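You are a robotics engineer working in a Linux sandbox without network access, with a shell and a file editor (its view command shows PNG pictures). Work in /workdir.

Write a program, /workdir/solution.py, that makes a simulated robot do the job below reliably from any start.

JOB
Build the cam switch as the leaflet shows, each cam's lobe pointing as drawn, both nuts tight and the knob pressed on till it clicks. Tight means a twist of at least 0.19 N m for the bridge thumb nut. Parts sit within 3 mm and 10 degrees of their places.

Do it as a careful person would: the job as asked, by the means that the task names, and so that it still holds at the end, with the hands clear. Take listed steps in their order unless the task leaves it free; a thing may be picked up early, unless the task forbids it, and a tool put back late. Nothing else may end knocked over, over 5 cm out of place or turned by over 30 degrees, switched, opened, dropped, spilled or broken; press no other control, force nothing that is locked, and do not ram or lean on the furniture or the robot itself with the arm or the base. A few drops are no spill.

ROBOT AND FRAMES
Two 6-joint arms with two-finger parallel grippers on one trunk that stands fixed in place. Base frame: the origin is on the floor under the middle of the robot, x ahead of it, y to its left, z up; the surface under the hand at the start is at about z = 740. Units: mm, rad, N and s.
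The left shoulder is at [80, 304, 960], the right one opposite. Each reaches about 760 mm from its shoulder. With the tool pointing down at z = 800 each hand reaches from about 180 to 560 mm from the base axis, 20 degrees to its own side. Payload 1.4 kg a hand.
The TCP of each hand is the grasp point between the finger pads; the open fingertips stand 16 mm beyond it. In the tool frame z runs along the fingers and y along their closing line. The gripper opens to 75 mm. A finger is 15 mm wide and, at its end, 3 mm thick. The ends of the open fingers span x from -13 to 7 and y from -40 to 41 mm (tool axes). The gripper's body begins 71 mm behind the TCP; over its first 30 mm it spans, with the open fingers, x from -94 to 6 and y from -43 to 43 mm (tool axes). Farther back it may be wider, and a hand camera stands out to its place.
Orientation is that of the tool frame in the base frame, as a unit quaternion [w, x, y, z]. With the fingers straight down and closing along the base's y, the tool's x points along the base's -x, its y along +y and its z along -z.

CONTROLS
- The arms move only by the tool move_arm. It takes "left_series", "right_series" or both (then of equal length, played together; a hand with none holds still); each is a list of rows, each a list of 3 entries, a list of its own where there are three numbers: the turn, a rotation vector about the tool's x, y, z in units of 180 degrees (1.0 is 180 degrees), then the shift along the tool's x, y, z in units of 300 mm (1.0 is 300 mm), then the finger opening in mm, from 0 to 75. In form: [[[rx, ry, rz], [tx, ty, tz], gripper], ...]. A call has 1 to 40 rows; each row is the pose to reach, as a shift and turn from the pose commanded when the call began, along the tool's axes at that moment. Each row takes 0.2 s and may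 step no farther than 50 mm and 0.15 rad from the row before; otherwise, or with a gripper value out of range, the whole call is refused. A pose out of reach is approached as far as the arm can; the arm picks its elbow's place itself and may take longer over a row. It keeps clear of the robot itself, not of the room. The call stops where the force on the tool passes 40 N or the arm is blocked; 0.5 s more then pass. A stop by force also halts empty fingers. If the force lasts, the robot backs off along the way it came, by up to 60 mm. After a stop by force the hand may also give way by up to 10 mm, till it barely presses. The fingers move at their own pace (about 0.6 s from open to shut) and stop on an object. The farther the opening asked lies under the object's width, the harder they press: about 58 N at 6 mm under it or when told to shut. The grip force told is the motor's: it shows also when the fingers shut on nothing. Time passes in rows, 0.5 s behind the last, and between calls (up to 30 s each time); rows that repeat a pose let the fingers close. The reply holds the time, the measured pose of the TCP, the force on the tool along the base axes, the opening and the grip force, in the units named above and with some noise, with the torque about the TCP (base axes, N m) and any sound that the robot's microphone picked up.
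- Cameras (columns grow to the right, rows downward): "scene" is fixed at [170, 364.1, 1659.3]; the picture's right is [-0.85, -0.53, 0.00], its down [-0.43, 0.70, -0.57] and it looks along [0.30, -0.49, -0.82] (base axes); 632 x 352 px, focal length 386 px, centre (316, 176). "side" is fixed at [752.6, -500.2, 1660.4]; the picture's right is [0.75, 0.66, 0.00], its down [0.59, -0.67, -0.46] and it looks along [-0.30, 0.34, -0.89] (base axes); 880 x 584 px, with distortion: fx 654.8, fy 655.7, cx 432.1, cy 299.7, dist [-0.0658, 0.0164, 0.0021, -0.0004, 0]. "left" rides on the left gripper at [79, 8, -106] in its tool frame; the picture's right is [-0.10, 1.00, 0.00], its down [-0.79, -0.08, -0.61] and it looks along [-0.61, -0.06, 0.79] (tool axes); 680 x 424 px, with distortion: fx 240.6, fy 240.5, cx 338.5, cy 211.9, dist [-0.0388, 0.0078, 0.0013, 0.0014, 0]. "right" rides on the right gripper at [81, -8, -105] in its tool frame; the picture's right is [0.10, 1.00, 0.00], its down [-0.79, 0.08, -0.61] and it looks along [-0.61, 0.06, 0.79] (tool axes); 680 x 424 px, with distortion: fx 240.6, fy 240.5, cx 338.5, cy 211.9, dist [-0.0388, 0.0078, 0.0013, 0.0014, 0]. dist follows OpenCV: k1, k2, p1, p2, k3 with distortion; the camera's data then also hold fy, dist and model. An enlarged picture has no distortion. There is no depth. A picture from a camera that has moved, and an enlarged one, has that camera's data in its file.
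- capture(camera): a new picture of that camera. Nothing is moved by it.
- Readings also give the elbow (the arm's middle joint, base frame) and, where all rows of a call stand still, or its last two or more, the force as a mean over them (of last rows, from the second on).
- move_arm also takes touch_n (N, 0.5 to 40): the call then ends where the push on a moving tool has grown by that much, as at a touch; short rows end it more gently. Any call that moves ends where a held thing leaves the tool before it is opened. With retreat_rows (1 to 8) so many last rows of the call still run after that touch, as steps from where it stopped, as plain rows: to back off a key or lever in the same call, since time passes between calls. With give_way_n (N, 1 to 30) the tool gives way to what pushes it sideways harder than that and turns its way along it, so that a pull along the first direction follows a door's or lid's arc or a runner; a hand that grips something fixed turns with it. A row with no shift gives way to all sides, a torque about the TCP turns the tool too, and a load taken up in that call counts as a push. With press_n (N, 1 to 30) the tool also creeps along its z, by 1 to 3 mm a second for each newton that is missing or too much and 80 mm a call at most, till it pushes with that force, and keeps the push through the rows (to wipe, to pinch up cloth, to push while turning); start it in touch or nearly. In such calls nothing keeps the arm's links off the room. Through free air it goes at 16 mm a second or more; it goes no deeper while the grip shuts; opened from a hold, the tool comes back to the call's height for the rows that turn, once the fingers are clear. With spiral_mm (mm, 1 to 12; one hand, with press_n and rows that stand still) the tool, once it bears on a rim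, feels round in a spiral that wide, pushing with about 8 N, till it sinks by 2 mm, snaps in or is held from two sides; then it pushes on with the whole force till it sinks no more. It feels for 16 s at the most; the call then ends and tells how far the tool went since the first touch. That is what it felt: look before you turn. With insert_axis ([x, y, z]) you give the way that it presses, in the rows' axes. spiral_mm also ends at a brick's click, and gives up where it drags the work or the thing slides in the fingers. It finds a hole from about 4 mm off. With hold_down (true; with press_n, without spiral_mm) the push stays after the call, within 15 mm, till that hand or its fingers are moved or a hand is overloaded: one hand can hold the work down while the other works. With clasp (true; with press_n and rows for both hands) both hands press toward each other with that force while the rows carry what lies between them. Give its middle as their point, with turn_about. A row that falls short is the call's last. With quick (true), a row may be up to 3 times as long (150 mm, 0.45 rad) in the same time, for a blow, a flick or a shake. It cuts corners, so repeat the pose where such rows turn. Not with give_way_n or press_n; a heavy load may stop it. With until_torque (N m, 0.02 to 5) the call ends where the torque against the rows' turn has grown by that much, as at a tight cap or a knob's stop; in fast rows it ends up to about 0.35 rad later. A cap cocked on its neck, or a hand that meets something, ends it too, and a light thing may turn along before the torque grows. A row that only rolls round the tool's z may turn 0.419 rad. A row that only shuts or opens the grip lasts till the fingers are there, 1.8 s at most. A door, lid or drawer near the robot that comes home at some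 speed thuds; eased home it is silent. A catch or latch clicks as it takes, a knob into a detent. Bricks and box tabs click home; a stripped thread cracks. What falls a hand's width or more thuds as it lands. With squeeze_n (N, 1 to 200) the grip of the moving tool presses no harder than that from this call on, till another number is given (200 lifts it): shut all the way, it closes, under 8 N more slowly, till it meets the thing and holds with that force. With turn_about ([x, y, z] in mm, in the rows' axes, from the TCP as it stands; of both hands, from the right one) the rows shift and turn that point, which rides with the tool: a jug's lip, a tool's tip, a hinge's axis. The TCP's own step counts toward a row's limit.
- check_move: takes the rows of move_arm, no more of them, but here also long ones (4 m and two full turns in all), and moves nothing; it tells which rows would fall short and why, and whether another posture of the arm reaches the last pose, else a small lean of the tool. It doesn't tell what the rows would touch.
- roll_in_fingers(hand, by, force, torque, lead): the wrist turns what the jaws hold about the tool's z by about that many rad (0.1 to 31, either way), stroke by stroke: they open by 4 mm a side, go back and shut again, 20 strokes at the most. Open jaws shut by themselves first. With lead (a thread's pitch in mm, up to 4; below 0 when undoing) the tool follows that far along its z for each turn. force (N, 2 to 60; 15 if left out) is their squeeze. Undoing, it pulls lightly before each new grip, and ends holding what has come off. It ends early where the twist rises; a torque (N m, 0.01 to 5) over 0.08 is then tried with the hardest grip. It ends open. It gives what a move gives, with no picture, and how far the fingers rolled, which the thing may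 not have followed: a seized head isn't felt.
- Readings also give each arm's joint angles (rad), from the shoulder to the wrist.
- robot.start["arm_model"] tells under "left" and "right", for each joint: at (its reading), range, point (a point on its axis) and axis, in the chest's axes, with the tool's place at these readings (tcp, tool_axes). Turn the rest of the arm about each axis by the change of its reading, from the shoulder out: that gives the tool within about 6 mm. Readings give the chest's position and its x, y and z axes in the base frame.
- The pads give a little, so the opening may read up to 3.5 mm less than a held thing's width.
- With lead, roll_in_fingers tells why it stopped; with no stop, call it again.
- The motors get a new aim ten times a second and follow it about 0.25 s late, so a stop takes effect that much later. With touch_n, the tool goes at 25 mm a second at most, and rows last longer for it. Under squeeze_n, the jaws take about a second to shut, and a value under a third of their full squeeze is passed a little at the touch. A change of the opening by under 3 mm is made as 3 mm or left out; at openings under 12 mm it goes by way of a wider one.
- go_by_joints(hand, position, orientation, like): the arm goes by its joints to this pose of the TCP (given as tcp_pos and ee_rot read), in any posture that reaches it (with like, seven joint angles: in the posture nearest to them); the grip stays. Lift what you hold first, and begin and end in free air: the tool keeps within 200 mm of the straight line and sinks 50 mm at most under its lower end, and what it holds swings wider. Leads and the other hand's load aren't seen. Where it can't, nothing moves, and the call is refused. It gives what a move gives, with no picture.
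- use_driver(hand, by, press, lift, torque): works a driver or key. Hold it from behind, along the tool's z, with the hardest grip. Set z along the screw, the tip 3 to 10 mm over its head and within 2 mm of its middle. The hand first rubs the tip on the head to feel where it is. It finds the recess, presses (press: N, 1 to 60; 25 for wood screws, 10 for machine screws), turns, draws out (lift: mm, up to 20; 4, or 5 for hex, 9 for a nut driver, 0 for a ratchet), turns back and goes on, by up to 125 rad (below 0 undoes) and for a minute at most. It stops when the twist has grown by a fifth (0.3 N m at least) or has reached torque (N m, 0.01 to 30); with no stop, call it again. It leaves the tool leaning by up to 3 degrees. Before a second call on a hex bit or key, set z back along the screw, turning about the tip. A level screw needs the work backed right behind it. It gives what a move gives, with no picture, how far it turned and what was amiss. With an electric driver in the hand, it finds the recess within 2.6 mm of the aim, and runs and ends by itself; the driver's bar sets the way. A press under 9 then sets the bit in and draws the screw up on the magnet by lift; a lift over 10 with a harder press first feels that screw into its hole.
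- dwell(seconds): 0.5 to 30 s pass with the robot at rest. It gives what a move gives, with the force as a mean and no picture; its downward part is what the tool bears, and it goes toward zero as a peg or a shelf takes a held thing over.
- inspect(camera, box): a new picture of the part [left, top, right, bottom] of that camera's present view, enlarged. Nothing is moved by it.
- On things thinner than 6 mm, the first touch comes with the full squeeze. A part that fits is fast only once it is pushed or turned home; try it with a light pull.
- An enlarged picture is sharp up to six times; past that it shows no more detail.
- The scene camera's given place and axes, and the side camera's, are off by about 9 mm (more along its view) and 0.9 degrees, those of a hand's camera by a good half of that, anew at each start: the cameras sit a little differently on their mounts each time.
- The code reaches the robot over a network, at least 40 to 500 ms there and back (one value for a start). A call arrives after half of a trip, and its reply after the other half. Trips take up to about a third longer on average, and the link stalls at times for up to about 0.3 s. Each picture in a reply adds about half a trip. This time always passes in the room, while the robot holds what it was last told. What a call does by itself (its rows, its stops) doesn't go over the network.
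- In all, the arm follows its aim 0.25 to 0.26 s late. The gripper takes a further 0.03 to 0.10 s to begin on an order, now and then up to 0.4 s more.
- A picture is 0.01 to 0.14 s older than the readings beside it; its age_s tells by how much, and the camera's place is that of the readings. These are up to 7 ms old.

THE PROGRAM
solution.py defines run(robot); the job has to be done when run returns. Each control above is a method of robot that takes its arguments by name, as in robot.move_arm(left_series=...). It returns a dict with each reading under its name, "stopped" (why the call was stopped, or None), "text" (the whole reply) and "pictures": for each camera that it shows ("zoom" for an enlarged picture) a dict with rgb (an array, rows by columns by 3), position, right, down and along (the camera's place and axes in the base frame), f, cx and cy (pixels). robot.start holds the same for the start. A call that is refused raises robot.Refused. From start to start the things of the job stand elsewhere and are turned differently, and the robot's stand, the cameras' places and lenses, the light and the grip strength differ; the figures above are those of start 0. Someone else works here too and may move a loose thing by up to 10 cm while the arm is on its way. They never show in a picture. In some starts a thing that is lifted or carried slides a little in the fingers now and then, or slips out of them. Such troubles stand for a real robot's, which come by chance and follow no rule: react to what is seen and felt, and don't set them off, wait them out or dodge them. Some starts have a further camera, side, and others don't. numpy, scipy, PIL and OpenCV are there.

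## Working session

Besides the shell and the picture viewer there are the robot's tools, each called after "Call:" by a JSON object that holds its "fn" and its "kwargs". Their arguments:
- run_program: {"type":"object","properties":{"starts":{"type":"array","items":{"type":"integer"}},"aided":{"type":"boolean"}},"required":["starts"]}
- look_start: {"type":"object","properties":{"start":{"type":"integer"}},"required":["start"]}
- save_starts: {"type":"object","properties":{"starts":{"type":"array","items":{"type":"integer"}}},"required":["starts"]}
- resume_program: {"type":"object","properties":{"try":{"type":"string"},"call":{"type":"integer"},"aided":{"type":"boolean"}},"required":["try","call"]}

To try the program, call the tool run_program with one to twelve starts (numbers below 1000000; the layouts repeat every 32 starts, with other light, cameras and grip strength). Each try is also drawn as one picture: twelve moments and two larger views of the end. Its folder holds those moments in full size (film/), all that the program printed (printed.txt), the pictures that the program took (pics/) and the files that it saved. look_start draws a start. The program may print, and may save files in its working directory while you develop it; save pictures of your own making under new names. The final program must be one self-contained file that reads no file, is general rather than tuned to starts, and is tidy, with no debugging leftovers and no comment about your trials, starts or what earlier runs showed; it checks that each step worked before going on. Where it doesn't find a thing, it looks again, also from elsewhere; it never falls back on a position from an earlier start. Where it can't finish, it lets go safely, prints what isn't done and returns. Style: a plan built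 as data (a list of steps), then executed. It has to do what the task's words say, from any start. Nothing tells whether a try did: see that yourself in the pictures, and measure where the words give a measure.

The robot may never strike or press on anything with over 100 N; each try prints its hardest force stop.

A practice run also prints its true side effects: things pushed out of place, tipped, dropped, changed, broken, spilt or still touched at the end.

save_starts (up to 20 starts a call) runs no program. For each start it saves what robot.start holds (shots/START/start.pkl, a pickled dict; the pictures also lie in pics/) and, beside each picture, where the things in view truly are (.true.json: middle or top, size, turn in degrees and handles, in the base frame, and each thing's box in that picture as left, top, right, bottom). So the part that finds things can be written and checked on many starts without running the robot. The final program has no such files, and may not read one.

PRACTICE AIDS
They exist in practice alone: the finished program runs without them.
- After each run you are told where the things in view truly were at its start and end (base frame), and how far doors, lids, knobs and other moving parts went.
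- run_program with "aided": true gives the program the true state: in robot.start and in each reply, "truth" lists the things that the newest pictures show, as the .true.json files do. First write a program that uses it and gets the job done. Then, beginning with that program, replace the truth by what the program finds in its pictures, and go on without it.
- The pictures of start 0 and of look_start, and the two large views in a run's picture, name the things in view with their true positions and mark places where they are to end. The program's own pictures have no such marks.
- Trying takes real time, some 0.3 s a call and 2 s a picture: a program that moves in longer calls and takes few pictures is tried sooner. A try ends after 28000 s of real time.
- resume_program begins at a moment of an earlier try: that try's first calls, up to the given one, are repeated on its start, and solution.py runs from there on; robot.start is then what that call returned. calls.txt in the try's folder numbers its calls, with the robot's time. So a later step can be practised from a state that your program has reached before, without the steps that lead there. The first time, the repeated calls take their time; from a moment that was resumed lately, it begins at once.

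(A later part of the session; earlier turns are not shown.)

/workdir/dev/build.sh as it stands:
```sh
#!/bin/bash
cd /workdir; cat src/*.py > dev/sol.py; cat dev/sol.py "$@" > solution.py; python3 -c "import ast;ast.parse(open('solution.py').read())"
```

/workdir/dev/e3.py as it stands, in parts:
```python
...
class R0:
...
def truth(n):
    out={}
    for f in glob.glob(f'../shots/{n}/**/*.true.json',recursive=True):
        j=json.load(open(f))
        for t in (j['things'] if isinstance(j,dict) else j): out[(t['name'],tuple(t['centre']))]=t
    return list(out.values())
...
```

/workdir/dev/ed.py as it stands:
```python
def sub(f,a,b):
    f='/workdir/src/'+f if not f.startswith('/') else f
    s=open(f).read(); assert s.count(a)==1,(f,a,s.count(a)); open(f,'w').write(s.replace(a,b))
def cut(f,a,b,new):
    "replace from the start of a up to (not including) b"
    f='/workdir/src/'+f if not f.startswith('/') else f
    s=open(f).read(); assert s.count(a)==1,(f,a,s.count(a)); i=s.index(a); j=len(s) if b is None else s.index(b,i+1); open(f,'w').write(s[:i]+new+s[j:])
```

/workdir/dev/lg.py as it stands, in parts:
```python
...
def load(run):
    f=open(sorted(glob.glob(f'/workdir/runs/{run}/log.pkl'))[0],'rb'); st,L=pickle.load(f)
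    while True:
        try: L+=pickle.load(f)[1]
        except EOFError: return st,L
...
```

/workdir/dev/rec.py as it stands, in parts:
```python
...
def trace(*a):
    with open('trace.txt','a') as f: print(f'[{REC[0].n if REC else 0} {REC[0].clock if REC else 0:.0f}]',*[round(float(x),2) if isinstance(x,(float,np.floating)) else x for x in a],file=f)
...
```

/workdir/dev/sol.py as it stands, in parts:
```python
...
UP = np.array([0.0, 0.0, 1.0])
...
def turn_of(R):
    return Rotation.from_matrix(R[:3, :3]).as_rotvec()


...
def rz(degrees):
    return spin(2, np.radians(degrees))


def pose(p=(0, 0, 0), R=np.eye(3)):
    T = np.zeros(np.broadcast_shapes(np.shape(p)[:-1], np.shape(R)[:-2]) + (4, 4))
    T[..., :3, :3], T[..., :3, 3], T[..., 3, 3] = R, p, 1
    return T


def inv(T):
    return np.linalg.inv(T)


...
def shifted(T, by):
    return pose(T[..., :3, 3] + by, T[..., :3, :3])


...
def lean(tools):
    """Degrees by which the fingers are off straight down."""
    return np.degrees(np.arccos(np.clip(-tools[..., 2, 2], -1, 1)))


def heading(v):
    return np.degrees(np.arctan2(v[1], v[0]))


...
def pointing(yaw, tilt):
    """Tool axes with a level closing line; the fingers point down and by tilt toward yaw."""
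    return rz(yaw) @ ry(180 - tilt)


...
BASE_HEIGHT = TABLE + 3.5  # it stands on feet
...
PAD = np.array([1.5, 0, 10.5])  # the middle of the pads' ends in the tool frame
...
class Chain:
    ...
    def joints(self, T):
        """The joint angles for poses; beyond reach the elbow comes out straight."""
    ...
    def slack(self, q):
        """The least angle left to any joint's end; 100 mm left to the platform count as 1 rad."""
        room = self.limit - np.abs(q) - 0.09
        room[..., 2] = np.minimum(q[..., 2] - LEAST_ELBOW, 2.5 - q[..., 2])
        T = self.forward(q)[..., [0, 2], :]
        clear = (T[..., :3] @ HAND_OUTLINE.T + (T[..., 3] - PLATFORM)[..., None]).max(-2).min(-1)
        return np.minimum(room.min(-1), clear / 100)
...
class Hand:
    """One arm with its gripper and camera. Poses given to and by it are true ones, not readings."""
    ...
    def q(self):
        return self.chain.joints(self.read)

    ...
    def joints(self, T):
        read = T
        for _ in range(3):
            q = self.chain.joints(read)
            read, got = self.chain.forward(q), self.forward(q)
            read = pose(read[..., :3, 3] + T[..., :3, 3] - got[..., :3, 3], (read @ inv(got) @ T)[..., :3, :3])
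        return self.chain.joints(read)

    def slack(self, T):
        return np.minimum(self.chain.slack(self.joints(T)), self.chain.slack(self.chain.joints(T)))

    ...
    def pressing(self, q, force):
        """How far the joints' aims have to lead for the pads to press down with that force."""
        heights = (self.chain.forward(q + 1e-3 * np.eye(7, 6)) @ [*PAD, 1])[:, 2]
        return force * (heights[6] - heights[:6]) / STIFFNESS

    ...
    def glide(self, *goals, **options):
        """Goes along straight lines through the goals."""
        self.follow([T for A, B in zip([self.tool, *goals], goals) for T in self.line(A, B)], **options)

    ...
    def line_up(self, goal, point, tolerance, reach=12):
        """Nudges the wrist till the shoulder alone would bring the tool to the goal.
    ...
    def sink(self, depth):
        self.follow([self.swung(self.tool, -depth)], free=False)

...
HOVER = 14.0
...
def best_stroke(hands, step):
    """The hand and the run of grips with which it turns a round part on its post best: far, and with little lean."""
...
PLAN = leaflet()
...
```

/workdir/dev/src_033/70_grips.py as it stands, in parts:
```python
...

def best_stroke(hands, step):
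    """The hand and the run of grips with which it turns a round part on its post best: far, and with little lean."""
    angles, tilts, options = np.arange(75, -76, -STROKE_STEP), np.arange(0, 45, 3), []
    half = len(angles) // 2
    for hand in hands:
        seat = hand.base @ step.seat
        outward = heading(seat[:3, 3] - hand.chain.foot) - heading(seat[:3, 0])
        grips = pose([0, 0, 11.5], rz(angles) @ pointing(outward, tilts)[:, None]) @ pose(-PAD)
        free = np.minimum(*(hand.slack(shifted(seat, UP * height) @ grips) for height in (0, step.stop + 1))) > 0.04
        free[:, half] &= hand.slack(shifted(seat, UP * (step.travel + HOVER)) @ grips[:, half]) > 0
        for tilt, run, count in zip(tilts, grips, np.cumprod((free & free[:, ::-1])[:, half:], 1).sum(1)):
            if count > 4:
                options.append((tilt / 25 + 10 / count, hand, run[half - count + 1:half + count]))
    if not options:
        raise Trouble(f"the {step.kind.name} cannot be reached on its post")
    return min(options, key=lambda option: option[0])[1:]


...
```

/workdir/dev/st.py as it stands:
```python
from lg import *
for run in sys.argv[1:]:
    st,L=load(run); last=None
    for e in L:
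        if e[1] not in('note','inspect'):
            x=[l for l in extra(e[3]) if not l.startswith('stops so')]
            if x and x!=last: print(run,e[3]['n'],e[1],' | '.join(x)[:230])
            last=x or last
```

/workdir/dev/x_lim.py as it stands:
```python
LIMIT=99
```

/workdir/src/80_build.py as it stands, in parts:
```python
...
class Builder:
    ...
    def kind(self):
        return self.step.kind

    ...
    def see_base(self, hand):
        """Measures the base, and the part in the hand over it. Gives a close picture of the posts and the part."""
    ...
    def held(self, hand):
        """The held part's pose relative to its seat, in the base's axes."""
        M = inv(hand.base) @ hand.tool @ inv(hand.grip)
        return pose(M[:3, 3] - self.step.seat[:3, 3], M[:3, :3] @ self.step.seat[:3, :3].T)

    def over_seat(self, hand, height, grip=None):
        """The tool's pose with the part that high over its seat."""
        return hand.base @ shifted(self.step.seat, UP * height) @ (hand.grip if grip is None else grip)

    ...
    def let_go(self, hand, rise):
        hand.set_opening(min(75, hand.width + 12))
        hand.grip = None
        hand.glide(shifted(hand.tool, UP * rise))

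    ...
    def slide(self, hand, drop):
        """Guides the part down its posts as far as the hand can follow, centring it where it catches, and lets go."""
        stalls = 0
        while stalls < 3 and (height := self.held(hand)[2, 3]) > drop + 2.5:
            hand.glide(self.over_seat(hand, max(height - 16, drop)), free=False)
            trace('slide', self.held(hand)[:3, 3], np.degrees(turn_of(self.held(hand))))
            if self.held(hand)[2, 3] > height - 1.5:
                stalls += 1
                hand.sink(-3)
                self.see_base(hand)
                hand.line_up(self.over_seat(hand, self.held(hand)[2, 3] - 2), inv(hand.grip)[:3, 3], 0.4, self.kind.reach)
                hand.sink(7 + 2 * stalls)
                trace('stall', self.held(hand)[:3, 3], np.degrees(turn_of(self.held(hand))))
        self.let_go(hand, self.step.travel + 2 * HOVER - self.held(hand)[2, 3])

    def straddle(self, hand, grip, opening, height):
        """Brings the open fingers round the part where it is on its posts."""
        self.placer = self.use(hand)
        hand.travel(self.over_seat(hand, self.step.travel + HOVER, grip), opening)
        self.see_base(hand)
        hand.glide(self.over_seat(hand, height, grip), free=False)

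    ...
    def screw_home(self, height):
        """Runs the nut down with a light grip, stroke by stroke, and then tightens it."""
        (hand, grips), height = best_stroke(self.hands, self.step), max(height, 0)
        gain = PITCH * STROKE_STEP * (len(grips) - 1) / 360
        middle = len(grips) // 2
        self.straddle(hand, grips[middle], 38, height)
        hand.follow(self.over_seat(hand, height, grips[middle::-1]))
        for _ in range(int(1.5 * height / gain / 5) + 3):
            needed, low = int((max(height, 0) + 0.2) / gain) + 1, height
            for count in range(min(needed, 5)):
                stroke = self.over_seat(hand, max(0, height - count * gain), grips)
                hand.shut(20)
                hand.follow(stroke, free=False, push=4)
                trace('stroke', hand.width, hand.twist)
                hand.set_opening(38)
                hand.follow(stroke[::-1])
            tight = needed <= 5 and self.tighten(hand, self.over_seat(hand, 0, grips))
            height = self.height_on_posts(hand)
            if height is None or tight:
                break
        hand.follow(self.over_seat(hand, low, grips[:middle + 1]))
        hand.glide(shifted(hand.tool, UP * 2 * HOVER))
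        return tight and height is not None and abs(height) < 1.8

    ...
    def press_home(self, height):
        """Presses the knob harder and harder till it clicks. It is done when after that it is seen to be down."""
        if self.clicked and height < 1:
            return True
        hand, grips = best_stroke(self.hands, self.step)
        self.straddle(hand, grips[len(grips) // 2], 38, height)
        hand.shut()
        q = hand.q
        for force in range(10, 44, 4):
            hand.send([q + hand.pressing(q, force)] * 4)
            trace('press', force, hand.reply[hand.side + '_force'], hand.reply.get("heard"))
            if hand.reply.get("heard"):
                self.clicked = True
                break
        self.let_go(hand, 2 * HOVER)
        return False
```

```bash
cd /workdir; ls runs | tail -30; cat dev/p2.py; for d in runs/035_* runs/033_*; do echo "$d: $(grep -h ' press ' $d/trace.txt | sed 's/^\[[0-9 ]*\] press //' | tail -2 | tr '\n' '|')"; done
```

```text
031_start51
031_start52
031_start53
032_start44
032_start45
033_start54
033_start55
033_start56
033_start57
033_start58
033_start69
033_start75
033_start77
033_start78
033_start81
033_start82
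033_start84
034_start55
035_start59
035_start60
035_start61
035_start62
035_start63
035_start64
035_start65
035_start66
035_start67
035_start68
035_start70
035_start71
from lg import *
import os
for d in sorted(glob.glob('/workdir/runs/035*')):
    run=os.path.basename(d)
    ns=[int(l.split()[0][1:]) for l in open(f'{d}/trace.txt') if ' press ' in l]
    if not ns: continue
    st,L=load(run); last=None; rows=[]
    for e in L:
        if e[1]=='move_arm': last=e
        if e[1]=='note' and 'send' in e[2] and e[3]['n'] in ns:
            k=e[2]; s=k['send']; r=last[3]; ch=Chain(st,s)
            qq=k['q1'] if k['ok'] else k['q0']
            A,B=ch.forward(k['aims'][-1]),ch.forward(qq)
            rows.append(f"{run} {r['n']} {s} lag {np.round(k['aims'][-1]-qq,3)} d {norm(A[:3,3]-B[:3,3]):.0f} ang {degrees_of(inv(A)@B):.1f} tilt {lean(B):.0f} F {r[s+'_force'][2]} {(r['stopped'] or '')[:18]} {r.get('heard') or ''}")
    if run=='033_start55': print('\n'.join(x for i,x in enumerate(rows) if 'stopped' in x or (i+1<len(rows) and 'stopped' in rows[i+1])))
    else: print('\n'.join(rows[-2:]))
runs/035_start59: 18 [5.7, 2.1, 17.9] None|22 [4.3, 1.3, 21.3] snap|
runs/035_start60: 26 [0.2, 0.4, 23.7] None|30 [-1.4, -0.2, 3.9] snap|
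runs/035_start61: 18 [-4.5, -1.7, 16.2] None|22 [0.9, -0.4, 1.3] snap|
runs/035_start62: 26 [-0.1, 0.4, 24.8] None|30 [0.6, 0.4, 25.9] snap|
runs/035_start63: 26 [0.3, -0.1, 23.3] None|30 [-3.9, -2.3, 25.9] snap|
runs/035_start64: 18 [2.1, 0.8, 16.9] None|22 [5.3, 1.8, 20.4] snap|
runs/035_start65: 22 [1.7, -1.6, 21.7] None|26 [-1.4, 0.1, 23.0] snap|
runs/035_start66: 18 [3.3, -2.3, 17.9] None|22 [2.9, -2.2, 21.0] snap|
runs/035_start67: 14 [-6.3, 1.9, 11.2] None|18 [1.8, -1.4, 16.4] snap|
runs/035_start68: 30 [-2.0, -0.8, 3.9] None|34 [0.4, -1.0, 4.3] snap|
runs/035_start70: 26 [-3.8, -1.5, 23.1] None|30 [-1.0, -0.6, 25.5] snap|
runs/035_start71: 18 [-1.2, 0.8, 15.8] None|22 [-2.1, 1.2, 19.4] snap|
runs/033_start54: 18 [-0.4, 0.4, 16.0] None|22 [-3.2, -2.0, 19.4] snap|
runs/033_start55: 30 [5.8, -2.6, 27.2] None|34 [-1.7, 0.8, 4.1] snap|
runs/033_start56: 22 [-3.5, 1.5, 19.1] None|26 [-3.6, 2.0, 22.4] snap|
runs/033_start57: 22 [-7.2, -3.4, 19.5] None|26 [-6.2, -2.7, 22.6] snap|
runs/033_start58: 30 [-1.4, 0.4, 25.8] None|34 [-0.2, 0.1, 4.1] None|
runs/033_start69: 26 [-3.9, 2.2, 23.9] None|30 [2.9, -2.0, 27.4] snap|
runs/033_start75: 26 [-4.1, -2.7, 23.7] None|30 [-0.2, -0.9, 27.3] snap|
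runs/033_start77: 26 [-1.0, -1.0, 24.2] None|30 [-2.7, 1.8, 28.3] snap|
runs/033_start78: 10 [10.7, -1.9, 12.5] None|14 [-6.4, 1.4, 11.1] snap|
runs/033_start81: 26 [-1.2, 1.1, 21.0] None|30 [-0.9, 1.0, 3.7] snap|
runs/033_start82: 14 [0.3, -0.6, 13.1] None|18 [-3.1, -2.1, 16.5] snap|
runs/033_start84: 26 [-2.1, -1.0, 23.4] None|30 [-5.0, -3.3, 25.3] snap|
```

```bash
cd /workdir; grep -n -A40 'step 15' runs/033_start58/trace.txt | cut -c1-200 | grep -v lineup | tail -30; tail -25 runs/033_start58/trace.txt | cut -c1-200; cd dev; python3 st.py 033_start58 | tail -12; python3 p2.py
```

```text
759-[926 1708] fetch knob right [ inf 2.06] [ 475.02 -255.13  739.98] 0.75 23.57 40.4
760-[928 1713] again 0.84 [-3.7  -3.2  -1.07] [ 0.08 -0.61  1.43]
761-[930 1716] again 0.68 [-0.52  0.6   0.2 ] [-0.11  0.08  9.69]
763-[931 1719] sunk 7.81 [1.21 0.09 0.79]
764-[932 1720] closed 22.4 58.2
765-[934 1722]  grip 0.77 22.4 [ 0.41  1.53 -0.56] [ 0.09 -0.01 -0.11]
766-[934 1722] route 15 right inf 1.2 2.06
767-[938 1734] down [-0.86 -0.11 -0.16]
768-[940 1737] fetch knob left [0.06 2.06] [345.   0. 740.] 0.0 18.0 40.4
769-[943 1746] again 0.85 [-3.07  2.08  1.9 ] [-0.17 -0.04  8.12]
770-[945 1749] again 0.74 [-0.7  -0.63  0.3 ] [-0.2   0.23 -6.88]
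773-[947 1750] again 0.74 [-0.21  0.08 -0.18] [ 0.06 -0.05  1.42]
775-[948 1752] sunk 7.59 [-0.91  0.48 -1.44]
776-[949 1754] closed 22.6 57.6
777-[951 1756]  grip 0.73 22.6 [ 0.01  0.05 -0.22] [-0.1   0.27 -0.42]
778-[951 1756] route 15 left 0.06 1.2 2.06
779-[954 1760]  base 0.68 [ 0.73  4.34 -0.51] [-0.27  0.02  0.24]
780-[954 1760]  grip 0.74 22.6 [ 0.55  0.37 -0.53] [ 0.21 -0.1  -0.24]
781-[954 1760] gap 35.2 [7.78 7.88] [ 4.35 -1.52 -0.22] 1.45
782-[957 1763]  base 0.67 [-0.29 -0.67 -0.32] [-0.05  0.1  -0.1 ]
783-[957 1763]  grip 0.73 22.6 [-0.24 -0.18  0.2 ] [-0.18  0.15  0.08]
784-[957 1763] gap 9.8 [-1.98  1.92] [ 0.84 -0.14  0.14] 0.61
787-[960 1764]  base 0.68 [-0.05  0.53  0.06] [0.04 0.04 0.  ]
788-[960 1764]  grip 0.75 22.6 [ 0.07  0.04 -0.05] [ 0.02 -0.04 -0.02]
789-[960 1764] gap 9.61 [1.64 2.84] [ 0.92 -1.12 -0.03] 0.59
792-[963 1766]  base 0.68 [ 0.01 -0.16 -0.01] [ 0.01 -0.02  0.01]
793-[963 1766]  grip 0.74 22.6 [ 0.01 -0.    0.  ] [-0.01 -0.03 -0.02]
794-[963 1766] gap 9.6 [0.52 2.33] [ 0.81 -0.84  0.03] 0.62
796-[966 1769]  base 0.64 [-0.23  0.28 -0.05] [-0.02  0.08  0.03]
797-[966 1769]  grip 0.74 22.6 [-0.09 -0.07  0.08] [-0.   -0.11 -0.02]
[963 1766]   lineup 0 0.32 [1.15 0.02 0.09 0.  ] -9.6
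[966 1769]  base 0.64 [-0.23  0.28 -0.05] [-0.02  0.08  0.03]
[966 1769]  grip 0.74 22.6 [-0.09 -0.07  0.08] [-0.   -0.11 -0.02]
[966 1769] entered [ 0.18  0.06 -7.18] [-0.69 -0.61 -0.02]
[970 1773]  base 0.67 [ 0.59 -0.32  0.14] [ 0.09 -0.01 -0.01]
[970 1773] SEAT 15 0.82 [0.06 0.1  1.72] [-0.12 -0.03  0.  ]
[973 1778]  base 0.67 [-0.69 -1.77  0.71] [-0.08 -0.26 -0.14]
[976 1783] press 10 [-1.0, 0.6, 8.7] None
[977 1784] press 14 [-5.7, 2.4, 11.2] None
[978 1786] press 18 [-1.6, 0.4, 16.4] None
[979 1787] press 22 [0.5, -1.3, 19.5] snap
[983 1791]  base 0.6 [-0.33  1.15 -1.64] [-0.42  0.09  0.15]
[983 1791] SEAT 15 0.82 [0.68 0.66 2.11] [0.33 0.03 0.  ]
[985 1791]  base 0.67 [ 0.48 -1.11  1.85] [ 0.49 -0.1  -0.13]
[985 1791] SEAT 15 0.81 [0.23 0.27 0.13] [ 0.08  0.05 -0.01]
[988 1795]  base 0.67 [-0.2  -0.19  0.12] [-0.01  0.03 -0.05]
[991 1800] press 10 [3.5, -2.2, 9.7] None
[992 1802] press 14 [-2.8, 1.8, 12.0] None
[993 1803] press 18 [1.3, 0.0, 15.8] None
[994 1804] press 22 [-0.6, -1.7, 19.6] None
[995 1806] press 26 [-4.4, 2.1, 23.2] None
[996 1807] press 30 [-1.4, 0.4, 25.8] None
[997 1808] press 34 [-0.2, 0.1, 4.1] None
[1001 1812]  base 0.67 [-0.15 -0.13 -0.77] [-0.14 -0.    0.  ]
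[1001 1812] SEAT 15 0.82 [0.12 0.04 0.3 ] [-0.02  0.05 -0.01]
033_start58 979 move_arm heard: snap
033_start58 997 move_arm stopped in row 4 (left hand): the arm was blocked; the commanded pose is now the measured one
035_start59 961 right lag [-0.    0.1   0.05 -0.02 -0.   -0.  ] d 58 ang 7.3 tilt 7 F 17.9  
035_start59 962 right lag [-0.    0.12  0.06 -0.02 -0.   -0.  ] d 70 ang 8.9 tilt 7 F 21.3  snap
035_start60 972 right lag [-0.    0.16  0.09  0.18  0.01 -0.  ] d 142 ang 24.8 tilt 25 F 23.7  
035_start60 973 right lag [-0.    0.19  0.11  0.2   0.01 -0.  ] d 164 ang 28.9 tilt 25 F 3.9 stopped in row 4 ( snap
035_start61 931 right lag [0.   0.12 0.07 0.15 0.   0.  ] d 113 ang 19.2 tilt 30 F 16.2  
035_start61 932 right lag [0.   0.14 0.09 0.18 0.01 0.  ] d 138 ang 23.7 tilt 30 F 1.3 stopped in row 4 ( snap
035_start62 912 right lag [-0.    0.15  0.09  0.07 -0.    0.  ] d 110 ang 17.6 tilt 16 F 24.8  
035_start62 913 right lag [-0.    0.17  0.1   0.09  0.    0.  ] d 124 ang 20.2 tilt 15 F 25.9  snap
035_start63 1105 right lag [-0.    0.16  0.05  0.06 -0.01  0.  ] d 101 ang 15.7 tilt 13 F 23.3  
035_start63 1106 right lag [-0.    0.18  0.07  0.06 -0.    0.  ] d 115 ang 17.7 tilt 13 F 25.9  snap
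035_start64 893 right lag [ 0.    0.1   0.05 -0.04  0.    0.  ] d 56 ang 5.6 tilt 4 F 16.9  
035_start64 894 right lag [ 0.    0.12  0.05 -0.05  0.   -0.  ] d 68 ang 6.8 tilt 4 F 20.4  snap
035_start65 946 left lag [ 0.    0.13  0.08  0.14  0.01 -0.  ] d 115 ang 20.0 tilt 24 F 21.7  
035_start65 947 left lag [ 0.    0.15  0.1   0.17  0.01 -0.01] d 135 ang 23.7 tilt 24 F 23.0  snap
035_start66 864 left lag [ 0.    0.1   0.05  0.   -0.01  0.  ] d 64 ang 8.9 tilt 10 F 17.9  
035_start66 865 left lag [ 0.    0.13  0.06  0.01 -0.01  0.  ] d 77 ang 10.8 tilt 10 F 21.0  snap
035_start67 1022 left lag [ 0.    0.09  0.05  0.07 -0.    0.  ] d 72 ang 11.9 tilt 22 F 11.2  
035_start67 1023 left lag [ 0.    0.11  0.07  0.09 -0.01  0.  ] d 91 ang 15.2 tilt 22 F 16.4  snap
035_start68 1077 right lag [ 0.    0.2   0.12  0.28  0.02 -0.01] d 190 ang 34.6 tilt 31 F 3.9 stopped in row 8 ( 
035_start68 1078 right lag [-0.    0.23  0.12  0.32  0.02 -0.01] d 209 ang 38.8 tilt 31 F 4.3 stopped in row 7 ( snap
035_start70 895 right lag [-0.    0.15  0.08  0.04  0.   -0.  ] d 104 ang 15.7 tilt 13 F 23.1  
035_start70 896 right lag [-0.    0.17  0.09  0.05  0.   -0.  ] d 116 ang 17.7 tilt 13 F 25.5  snap
035_start71 942 left lag [ 0.    0.1   0.06  0.06 -0.01 -0.  ] d 80 ang 13.1 tilt 17 F 15.8  
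035_start71 943 left lag [ 0.    0.12  0.08  0.08 -0.   -0.  ] d 97 ang 15.9 tilt 17 F 19.4  snap
```

```bash
cd /workdir; cat dev/e3.py | head -50; ls shots | tr '\n' ' '; cat dev/lg.py
```

```text
# offline plan feasibility for all layouts, with true poses and a flat floor
from lg import *
import time,json
class R0:
    def __init__(s,st): s.start=st
K={'nut':NUT,'lever':SWITCH,'red':RED_CAM,'yellow':YELLOW_CAM,'blue':BLUE_CAM,'white':WHITE_CAM,'switch bridge':BRIDGE,'barrier':BARRIER}
def truth(n):
    out={}
    for f in glob.glob(f'../shots/{n}/**/*.true.json',recursive=True):
        j=json.load(open(f))
        for t in (j['things'] if isinstance(j,dict) else j): out[(t['name'],tuple(t['centre']))]=t
    return list(out.values())
if __name__=='__main__':
  for n in map(int,sys.argv[1:]):
    st=pickle.load(open(f'../shots/{n}/start.pkl','rb')); hands=[Hand(R0(st),s) for s in('left','right')]; tr=truth(n)
    b=[t for t in tr if t['name']=='cam switch base'][0]
    for h in hands: h.base=pose([*b['centre'][:2],TABLE],rz(b['yaw']))
    t0=time.time(); out=[]
    for i,s in enumerate(PLAN):
        if i in(3,4,6,7): continue
        r=Route(hands,i); o=[]
        seat=[min(seatings(h,i,g,w)[0].min() for g,(w,) in zip(s.kind.grips,s.kind.jaw_data[0])) for h in hands]
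        for t in tr:
            k=[f for a,f in K.items() if a in t['name']]
            if k and k[0] is s.kind and i not in (9,10,14):
                T=s.kind.lying(np.array([*t['centre'][:2],748.]),rz(t['yaw']))
                c=[r.grasp(h,T,bare_table,[])[0] for h in hands]; o.append('LR'[int(np.argmin(c))]+f'{min(c):.1f}')
        out.append(f"{i}{s.kind.name[:2]}({seat[0]:.1f},{seat[1]:.1f}) "+' '.join(o))
    print(n,round(time.time()-t0),'|'.join(out),flush=True); rest_costs.cache_clear()
0 1 10 11 12 13 14 15 16 17 18 19 2 20 21 22 23 24 25 26 27 28 29 3 30 31 4 5 6 7 8 9 import pickle,cv2,numpy as np,glob,sys
sys.path.insert(0,'/workdir/dev')
from sol import *
np.set_printoptions(precision=2,suppress=True,linewidth=200)
def trace(*a): print(*[round(float(x),2) if isinstance(x,(float,np.floating)) else x for x in a])
import sol; sol.trace=trace
def load(run):
    f=open(sorted(glob.glob(f'/workdir/runs/{run}/log.pkl'))[0],'rb'); st,L=pickle.load(f)
    while True:
        try: L+=pickle.load(f)[1]
        except EOFError: return st,L
def pic(e):
    p=dict(list(e[3]['pictures'].values())[0]); p['rgb']=cv2.imdecode(p['rgb'],1); return p
def sheet(ims,cols,scale=1,out='/workdir/v/m.png',labels=None):
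    ims=[cv2.resize(i,None,fx=scale,fy=scale,interpolation=cv2.INTER_AREA if scale<1 else cv2.INTER_CUBIC) for i in ims]
    w=max(i.shape[1] for i in ims);h=max(i.shape[0] for i in ims)
    M=np.zeros((h*((len(ims)+cols-1)//cols),w*cols,3),np.uint8)
    for k,i in enumerate(ims):
        i=i.copy(); cv2.putText(i,str(labels[k] if labels else k),(3,14),0,0.5,(255,0,255),1)
        M[(k//cols)*h:(k//cols)*h+i.shape[0],(k%cols)*w:(k%cols)*w+i.shape[1]]=i
    cv2.imwrite(out,M)
def draw(view,items,r=12):
    im=np.ascontiguousarray(view.rgb[...,::-1])
    for k,it in enumerate(items):
        P,W,u,n=view.visible(*it)
        for p in u: cv2.circle(im,tuple(np.round(p*16).astype(int)),r,[(0,255,0),(255,0,255),(0,255,255)][k%3],-1,cv2.LINE_AA,4)
    return im
def extra(r): return [l for l in r.get('text','').split('\n') if not l.startswith(('clock','left_','right_','chest ')) and 'allow a turn' not in l]
```

```bash
cd /workdir; dev/build.sh dev/rec.py dev/x_main.py dev/x_lim.py; cd dev; cat > p3.py <<'E'
from e3 import *
for n in range(32):
    st=pickle.load(open(f'../shots/{n}/start.pkl','rb')); hands=[Hand(R0(st),s) for s in('left','right')]; tr=truth(n)
    b=[t for t in tr if t['name']=='cam switch base'][0]
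    for h in hands: h.base=pose([*b['centre'][:2],BASE_HEIGHT],rz(b['yaw']))
    step=PLAN[15]; hand,g=best_stroke(hands,step); seat=hand.base@step.seat
    T=seat@g[len(g)//2]; q=hand.joints(T)
    out=f"{n} base {b['centre'][:2]} now {hand.side} tilt {lean(T):.0f} n {len(g)} lag30 {hand.pressing(q,30)[1:4]} |"
    for h in hands:
        o=heading(seat[:3,3]-h.chain.foot)-heading(seat[:3,0]); tilts=np.arange(0,45,1)
        G=pose([0,0,11.5],pointing(o,tilts))@pose(-PAD)
        ok=(np.minimum(h.slack(seat@G),h.slack(shifted(seat,UP*2.2)@G))>0.04)&(h.slack(shifted(seat,UP*(step.travel+HOVER))@G)>0)
        i=np.argmax(ok); out+=f" {h.side} {tilts[i] if ok.any() else None} {h.pressing(h.joints(seat@G[i]),30)[3]:.2f}"
    print(out)
E
python3 p3.py
```

```text
0 base [502.0, -123.0] now right tilt 6 n 31 lag30 [ 0.17  0.09 -0.06] | left 38 0.36 right 5 -0.07
1 base [502.0, 37.0] now left tilt 21 n 23 lag30 [0.19 0.11 0.14] | left 17 0.09 right 23 0.17
2 base [487.0, 66.0] now left tilt 9 n 31 lag30 [ 0.18  0.09 -0.02] | left 9 -0.02 right 23 0.17
3 base [542.0, 85.0] now left tilt 24 n 23 lag30 [0.19 0.12 0.18] | left 19 0.12 right 36 0.33
4 base [531.0, -4.0] now right tilt 30 n 23 lag30 [0.2  0.12 0.26] | left 26 0.21 right 23 0.17
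5 base [535.0, 92.0] now left tilt 18 n 25 lag30 [0.19 0.11 0.1 ] | left 15 0.06 right 34 0.31
6 base [526.0, -85.0] now right tilt 18 n 29 lag30 [0.18 0.11 0.1 ] | left 37 0.34 right 14 0.05
7 base [515.0, 79.0] now left tilt 18 n 25 lag30 [0.19 0.11 0.1 ] | left 15 0.06 right 31 0.27
8 base [517.0, 92.0] now left tilt 12 n 27 lag30 [0.18 0.1  0.02] | left 12 0.02 right 31 0.27
9 base [490.0, -9.0] now right tilt 15 n 25 lag30 [0.18 0.1  0.06] | left 20 0.13 right 14 0.05
10 base [517.0, 85.0] now left tilt 18 n 25 lag30 [0.19 0.11 0.1 ] | left 15 0.06 right 32 0.28
11 base [507.0, -37.0] now right tilt 18 n 27 lag30 [0.19 0.11 0.1 ] | left 26 0.21 right 14 0.05
12 base [484.0, 75.0] now left tilt 9 n 31 lag30 [ 0.17  0.09 -0.02] | left 8 -0.03 right 23 0.17
13 base [502.0, 87.0] now left tilt 12 n 31 lag30 [0.18 0.1  0.02] | left 10 -0.00 right 28 0.23
14 base [496.0, 162.0] now left tilt 3 n 31 lag30 [ 0.17  0.08 -0.1 ] | left 3 -0.10 right 39 0.37
15 base [510.0, -22.0] now right tilt 21 n 25 lag30 [0.19 0.11 0.14] | left 25 0.19 right 17 0.09
16 base [494.0, 76.0] now left tilt 12 n 31 lag30 [0.18 0.1  0.02] | left 10 -0.00 right 26 0.21
17 base [525.0, 39.0] now left tilt 24 n 23 lag30 [0.19 0.12 0.18] | left 19 0.12 right 25 0.19
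18 base [544.0, -62.0] now right tilt 24 n 23 lag30 [0.19 0.12 0.18] | left 36 0.33 right 19 0.12
19 base [515.0, 70.0] now left tilt 18 n 27 lag30 [0.19 0.11 0.1 ] | left 15 0.06 right 28 0.23
20 base [486.0, -36.0] now right tilt 12 n 31 lag30 [0.18 0.1  0.02] | left 23 0.17 right 10 -0.00
21 base [528.0, -21.0] now right tilt 24 n 23 lag30 [0.19 0.12 0.18] | left 27 0.22 right 19 0.12
22 base [492.0, -55.0] now right tilt 12 n 31 lag30 [0.18 0.1  0.02] | left 26 0.21 right 10 -0.00
23 base [541.0, 79.0] now left tilt 24 n 21 lag30 [0.19 0.12 0.18] | left 20 0.13 right 35 0.32
24 base [529.0, 73.0] now left tilt 21 n 23 lag30 [0.19 0.11 0.14] | left 17 0.09 right 31 0.27
25 base [479.0, -83.0] now right tilt 3 n 31 lag30 [ 0.17  0.08 -0.1 ] | left 27 0.22 right 3 -0.10
26 base [519.0, 108.0] now left tilt 12 n 31 lag30 [0.18 0.1  0.02] | left 12 0.02 right 34 0.31
27 base [510.0, -141.0] now right tilt 6 n 31 lag30 [ 0.17  0.09 -0.06] | left 41 0.39 right 5 -0.07
28 base [526.0, 2.0] now right tilt 27 n 21 lag30 [0.2  0.12 0.22] | left 25 0.19 right 22 0.16
29 base [537.0, -11.0] now right tilt 30 n 21 lag30 [0.2  0.12 0.26] | left 29 0.25 right 24 0.18
30 base [515.0, -44.0] now right tilt 18 n 27 lag30 [0.19 0.11 0.1 ] | left 28 0.23 right 15 0.06
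31 base [550.0, -135.0] now right tilt 15 n 27 lag30 [0.18 0.1  0.06] | left None -0.14 right 13 0.04
```

```bash
cd /workdir; cp -r src dev/src_035; cd dev; cat > /tmp/e.py <<'E'
import sys; sys.path.insert(0,'/workdir/dev')
from ed import *
sub('70_grips.py','''def best_stroke(hands, step):
    """The hand and the run of grips with which it turns a round part on its post best: far, and with little lean."""''',
'''def best_stroke(hands, step, worth):
    """The hand and the run of grips with which it works a round part on its post best.

    The less lean the better; worth says how much a long turn counts against that."""''')
sub('70_grips.py','tilt / 25 + 10 / count','tilt / 25 + worth / count')
sub('80_build.py','best_stroke(self.hands, self.step), max(height, 0)','best_stroke(self.hands, self.step, 10), max(height, 0)')
sub('80_build.py','hand, grips = best_stroke(self.hands, self.step)\n','hand, grips = best_stroke(self.hands, self.step, 1)\n')
cut('80_build.py','        stalls = 0\n','    def straddle','''        stalls = 0
        try:
            while stalls < 3 and (height := self.held(hand)[2, 3]) > drop + 2.5:
                hand.glide(self.over_seat(hand, max(height - 16, drop)), free=False)
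                trace('slide', self.held(hand)[:3, 3], np.degrees(turn_of(self.held(hand))))
                if self.held(hand)[2, 3] > max(height - 1.5, drop + 2.5):
                    stalls += 1
                    hand.sink(-3)
                    self.see_base(hand)
                    lower = self.over_seat(hand, self.held(hand)[2, 3] - 2)
                    hand.line_up(lower, inv(hand.grip)[:3, 3], 0.4, self.kind.reach)
                    hand.sink(7 + 2 * stalls)
                    trace('stall', self.held(hand)[:3, 3], np.degrees(turn_of(self.held(hand))))
        finally:
            self.let_go(hand, self.step.travel + 2 * HOVER - self.held(hand)[2, 3])

''')
E
python3 /tmp/e.py; cd ..; dev/build.sh dev/rec.py dev/x_main.py dev/x_lim.py; cd dev; cat > p3.py <<'E'
from e3 import *
for n in range(32):
    st=pickle.load(open(f'../shots/{n}/start.pkl','rb')); hands=[Hand(R0(st),s) for s in('left','right')]; tr=truth(n)
    b=[t for t in tr if t['name']=='cam switch base'][0]
    for h in hands: h.base=pose([*b['centre'][:2],BASE_HEIGHT],rz(b['yaw']))
    out=f"{n}"
    for w in (10,1):
        step=PLAN[15]; hand,g=best_stroke(hands,step,w); seat=hand.base@step.seat
        T=seat@g[len(g)//2]; q=hand.joints(T); a=q+hand.pressing(q,42)
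        out+=f" | {hand.side} tilt {lean(T):.0f} n {len(g)} q {q[1:4]} lag30 {hand.pressing(q,30)[3]:.2f} room {(hand.chain.limit-abs(a))[[1,3]]}"
    print(out)
E
python3 p3.py
```

```text
0 | right tilt 6 n 31 q [0.97 0.91 1.16] lag30 -0.06 room [0.33 0.46] | right tilt 6 n 31 q [0.97 0.91 1.16] lag30 -0.06 room [0.33 0.46]
1 | left tilt 21 n 23 q [0.91 1.03 0.83] lag30 0.14 room [0.36 0.5 ] | left tilt 18 n 19 q [0.98 0.89 0.96] lag30 0.10 room [0.29 0.44]
2 | left tilt 9 n 31 q [1.01 0.83 1.14] lag30 -0.02 room [0.28 0.42] | left tilt 9 n 31 q [1.01 0.83 1.14] lag30 -0.02 room [0.28 0.42]
3 | left tilt 24 n 23 q [0.9  1.07 0.76] lag30 0.18 room [0.37 0.53] | left tilt 21 n 17 q [0.96 0.93 0.88] lag30 0.14 room [0.3  0.46]
4 | right tilt 30 n 23 q [0.85 1.18 0.59] lag30 0.26 room [0.4  0.59] | right tilt 24 n 15 q [0.98 0.92 0.83] lag30 0.18 room [0.28 0.46]
5 | left tilt 18 n 25 q [0.94 0.97 0.92] lag30 0.10 room [0.34 0.48] | left tilt 15 n 15 q [1.02 0.81 1.05] lag30 0.06 room [0.25 0.4 ]
6 | right tilt 18 n 29 q [0.91 1.03 0.89] lag30 0.10 room [0.37 0.5 ] | right tilt 15 n 23 q [0.98 0.88 1.01] lag30 0.06 room [0.29 0.43]
7 | left tilt 18 n 25 q [0.93 0.98 0.91] lag30 0.10 room [0.34 0.48] | left tilt 15 n 17 q [1.02 0.82 1.04] lag30 0.06 room [0.26 0.41]
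8 | left tilt 12 n 27 q [1.02 0.81 1.1 ] lag30 0.02 room [0.26 0.4 ] | left tilt 12 n 27 q [1.02 0.81 1.1 ] lag30 0.02 room [0.26 0.4 ]
9 | right tilt 15 n 25 q [0.98 0.89 1.01] lag30 0.06 room [0.3  0.44] | right tilt 15 n 25 q [0.98 0.89 1.01] lag30 0.06 room [0.3  0.44]
10 | left tilt 18 n 25 q [0.93 0.99 0.91] lag30 0.10 room [0.35 0.49] | left tilt 15 n 19 q [1.01 0.84 1.03] lag30 0.06 room [0.27 0.42]
11 | right tilt 18 n 27 q [0.92 1.02 0.9 ] lag30 0.10 room [0.36 0.5 ] | right tilt 15 n 21 q [0.99 0.87 1.02] lag30 0.06 room [0.28 0.43]
12 | left tilt 9 n 31 q [0.97 0.91 1.11] lag30 -0.02 room [0.32 0.45] | left tilt 9 n 31 q [0.97 0.91 1.11] lag30 -0.02 room [0.32 0.45]
13 | left tilt 12 n 31 q [0.95 0.95 1.04] lag30 0.02 room [0.34 0.47] | left tilt 12 n 31 q [0.95 0.95 1.04] lag30 0.02 room [0.34 0.47]
14 | left tilt 3 n 31 q [1.01 0.84 1.24] lag30 -0.10 room [0.29 0.43] | left tilt 3 n 31 q [1.01 0.84 1.24] lag30 -0.10 room [0.29 0.43]
15 | right tilt 21 n 25 q [0.9  1.05 0.83] lag30 0.14 room [0.37 0.51] | right tilt 18 n 19 q [0.97 0.9  0.95] lag30 0.10 room [0.3  0.44]
16 | left tilt 12 n 31 q [0.96 0.92 1.05] lag30 0.02 room [0.32 0.46] | left tilt 12 n 31 q [0.96 0.92 1.05] lag30 0.02 room [0.32 0.46]
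17 | left tilt 24 n 23 q [0.89 1.08 0.75] lag30 0.18 room [0.38 0.53] | left tilt 21 n 19 q [0.96 0.94 0.87] lag30 0.14 room [0.31 0.46]
18 | right tilt 24 n 23 q [0.9  1.07 0.76] lag30 0.18 room [0.37 0.53] | right tilt 21 n 17 q [0.97 0.93 0.88] lag30 0.14 room [0.3  0.46]
19 | left tilt 18 n 27 q [0.92 1.01 0.9 ] lag30 0.10 room [0.36 0.49] | left tilt 15 n 21 q [1.   0.86 1.02] lag30 0.06 room [0.28 0.42]
20 | right tilt 12 n 31 q [0.96 0.93 1.04] lag30 0.02 room [0.33 0.46] | right tilt 12 n 31 q [0.96 0.93 1.04] lag30 0.02 room [0.33 0.46]
21 | right tilt 24 n 23 q [0.89 1.08 0.75] lag30 0.18 room [0.37 0.53] | right tilt 21 n 19 q [0.96 0.94 0.87] lag30 0.14 room [0.31 0.46]
22 | right tilt 12 n 31 q [0.94 0.95 1.03] lag30 0.02 room [0.34 0.47] | right tilt 12 n 31 q [0.94 0.95 1.03] lag30 0.02 room [0.34 0.47]
23 | left tilt 24 n 21 q [0.91 1.04 0.77] lag30 0.18 room [0.35 0.51] | left tilt 21 n 17 q [0.98 0.9  0.89] lag30 0.14 room [0.28 0.44]
24 | left tilt 21 n 23 q [0.91 1.03 0.83] lag30 0.14 room [0.36 0.5 ] | left tilt 18 n 17 q [0.99 0.88 0.96] lag30 0.10 room [0.28 0.43]
25 | right tilt 3 n 31 q [1.01 0.84 1.24] lag30 -0.10 room [0.29 0.43] | right tilt 3 n 31 q [1.01 0.84 1.24] lag30 -0.10 room [0.29 0.43]
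26 | left tilt 12 n 31 q [1.   0.85 1.08] lag30 0.02 room [0.28 0.42] | left tilt 12 n 31 q [1.   0.85 1.08] lag30 0.02 room [0.28 0.42]
27 | right tilt 6 n 31 q [0.98 0.9  1.16] lag30 -0.06 room [0.32 0.45] | right tilt 6 n 31 q [0.98 0.9  1.16] lag30 -0.06 room [0.32 0.45]
28 | right tilt 27 n 21 q [0.9  1.08 0.69] lag30 0.22 room [0.36 0.54] | right tilt 24 n 17 q [0.97 0.94 0.82] lag30 0.18 room [0.29 0.47]
29 | right tilt 30 n 21 q [0.88 1.14 0.6 ] lag30 0.26 room [0.38 0.57] | right tilt 24 n 11 q [1.01 0.85 0.86] lag30 0.18 room [0.24 0.43]
30 | right tilt 18 n 27 q [0.92 1.   0.9 ] lag30 0.10 room [0.35 0.49] | right tilt 15 n 19 q [1.   0.85 1.03] lag30 0.06 room [0.27 0.42]
31 | right tilt 15 n 27 q [0.96 0.93 0.99] lag30 0.06 room [0.32 0.45] | right tilt 15 n 27 q [0.96 0.93 0.99] lag30 0.06 room [0.32 0.45]
```

```bash
cd /workdir; tail -22 runs/035_start59/calls.txt | cut -c1-250; cat runs/035_start59/printed.txt; ls runs/035_start59 runs/035_start59/pics | head -30; du -sh runs; df -h . | tail -1; awk 'length>120 && !/^ *trace\(/ {print FILENAME": "FNR": "length}' src/*.py | wc -l;  awk 'length>120 && !/^ *trace\(/ {print FILENAME":"FNR": "$0}' src/*.py
```

```text
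946 1761.7 s move_arm
947 1761.7 s inspect
948 1761.8 s inspect
949 1764.6 s move_arm
950 1765.8 s move_arm
951 1768.0 s move_arm
952 1768.0 s inspect
953 1768.1 s inspect
954 1773.1 s move_arm
955 1773.2 s inspect
956 1773.3 s inspect
957 1776.3 s move_arm
958 1777.4 s move_arm
959 1778.8 s move_arm
960 1780.2 s move_arm
961 1781.5 s move_arm
962 1782.9 s move_arm
963 1784.2 s move_arm
964 1786.4 s move_arm
965 1786.4 s inspect
966 1786.5 s inspect
967 1791.0 s move_arm
Trying again: the switch cannot be made out in the hand.
Trying again: the knob is no longer where it was seen.
real 4390 cpu 144 MB 270
runs/035_start59:
calls.txt
film
film.png
log.pkl
pics
printed.txt
solution.py
trace.txt

runs/035_start59/pics:
000_left.json
000_left.png
000_right.json
000_right.png
000_scene.json
000_scene.png
000_side.json
000_side.png
006_zoom.json
006_zoom.png
008_zoom.json
008_zoom.png
010_zoom.json
010_zoom.png
013_zoom.json
013_zoom.png
014_zoom.json
014_zoom.png
017_zoom.json
9.9G	runs
/dev/vda        252G   12G   70G  15% /
20
src/20_vision.py:193:         image = 16 * np.sqrt(cv2.resize(self.image, None, fx=1 / shrink, fy=1 / shrink, interpolation=cv2.INTER_AREA) + 4)
src/20_vision.py:229:     fits = [fit([(shape, view)], T, (12, 6, 3, 3), screens) for T in search(shape, guesses, view, radius, shrink, screens)[:count]]
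src/20_vision.py:265:                 slide = np.c_[normals, -(normals * local[:, :2]).sum(1) / local[:, 2]] * view.f / local[:, 2:] @ M[:3, :3]
src/25_shapes.py:136:         shape.solid([(x, y, z) for x, z in ((6, -106), (72, -98), (98, -114), (90, -136), (6, -136)) for y in (-22, 22)])
src/27_kinds.py:78:             poses = [tool @ about(PAD, ry(a) @ rz(b)) @ inv(grip) for a in range(-40, 41, 10) for b in range(-24, 25, 12)]
src/27_kinds.py:99:     jaws = [((3.6, 0, 6), ALONG_X, 37.2, 6, 0)] + [((0, 0, 6), rz(skew), 30, 6, abs(skew) / 200) for skew in (0, -25, 25)]
src/40_hand.py:112:             series = [[(turn_of(S) / np.pi).tolist(), (S[:3, 3] / 300).tolist(), float(opening)] for S, opening in steps]
src/60_find.py:125:     leans = [turn(np.radians(angle) * np.r_[way, 0]) for angle in ((10,) if kind.long else (20, 38)) for way in ring(1, 8)]
src/60_find.py:127:     groups = [(0, yaws[:1] if kind.round else yaws), (0.02, leans if kind.round else [a @ b for a in leans for b in yaws])]
src/70_grips.py:76:         overlap = half[some] - lift - (TIP_CORNERS @ tools[some][:, :3, :3].transpose(0, 2, 1) @ way[..., None]).min((1, 2))
src/70_grips.py:103:     cost = reach_cost(hand, hand.base @ tools) + reach_cost(hand, hand.base @ shifted(tools, UP * (step.travel + 2 * HOVER)))
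src/70_grips.py:114:         around = rise(tools[some], opening, lambda p: np.where((np.abs(p[..., :2]) < [85, 55]).all(-1), PLATE_TOP, CLUTTER))
src/70_grips.py:147:         release = {hand: np.min([np.where(abs(tip) <= plays, np.roll(rest_costs(hand, kind), tip // 6, -1) + abs(tip) / 40, np.inf)
src/70_grips.py:151:             self.from_rest = REST_COST + np.min([(rest_costs(hand, kind) + self.left[hand]).min((1, 2)) for hand in hands], axis=0)
src/70_grips.py:153:                 self.left[hand] = np.minimum(seated[hand], (release[hand] + self.from_rest[:, None, None]).min(0))[kind.held_as]
src/70_grips.py:165:             later = later + np.maximum(0, 1 - 1.5 * angle_to(other) - norm(tools[..., :3, 3] - other[:3, 3], axis=-1) / 100)
src/80_build.py:121:             stands = pose([x + forth, y + 2 * aside, 1070] - R @ hand.mount[:3, 3] - np.outer(np.arange(0, 120, 20), UP), R)
src/80_build.py:175:             T, score = max([(T, score), track(shape, views, guess, 30, screens, rz([0, -5, 5, -10, 10]), spread)], key=score_of)
src/80_build.py:198:         fits = [fit([(step.kind.shape, view)], T, (9, 5, 3, 3), self.screens(hand), [0.7, 0.7, 4, 1, 1, 2]) for T in guesses]
src/80_build.py:314:         """How far aside to aim after misses: the height at which the part stopped shows how its distance was misjudged."""
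```

```bash
cd /workdir/dev; python3 - <<'E'
from lg import *
import collections
c=collections.Counter()
for d in sorted(glob.glob('/workdir/runs/03[135]*')):
    st,L=load(d.split('/')[-1])
    for e in L:
        if e[1]!='note' and e[3].get('heard'): c[(e[0],e[1],repr(e[3]['heard']))]+=1
print(c)
E
```

```text
Counter({('s15', 'move_arm', "'snap'"): 28, ('s13', 'move_arm', "'thud'"): 1})
```

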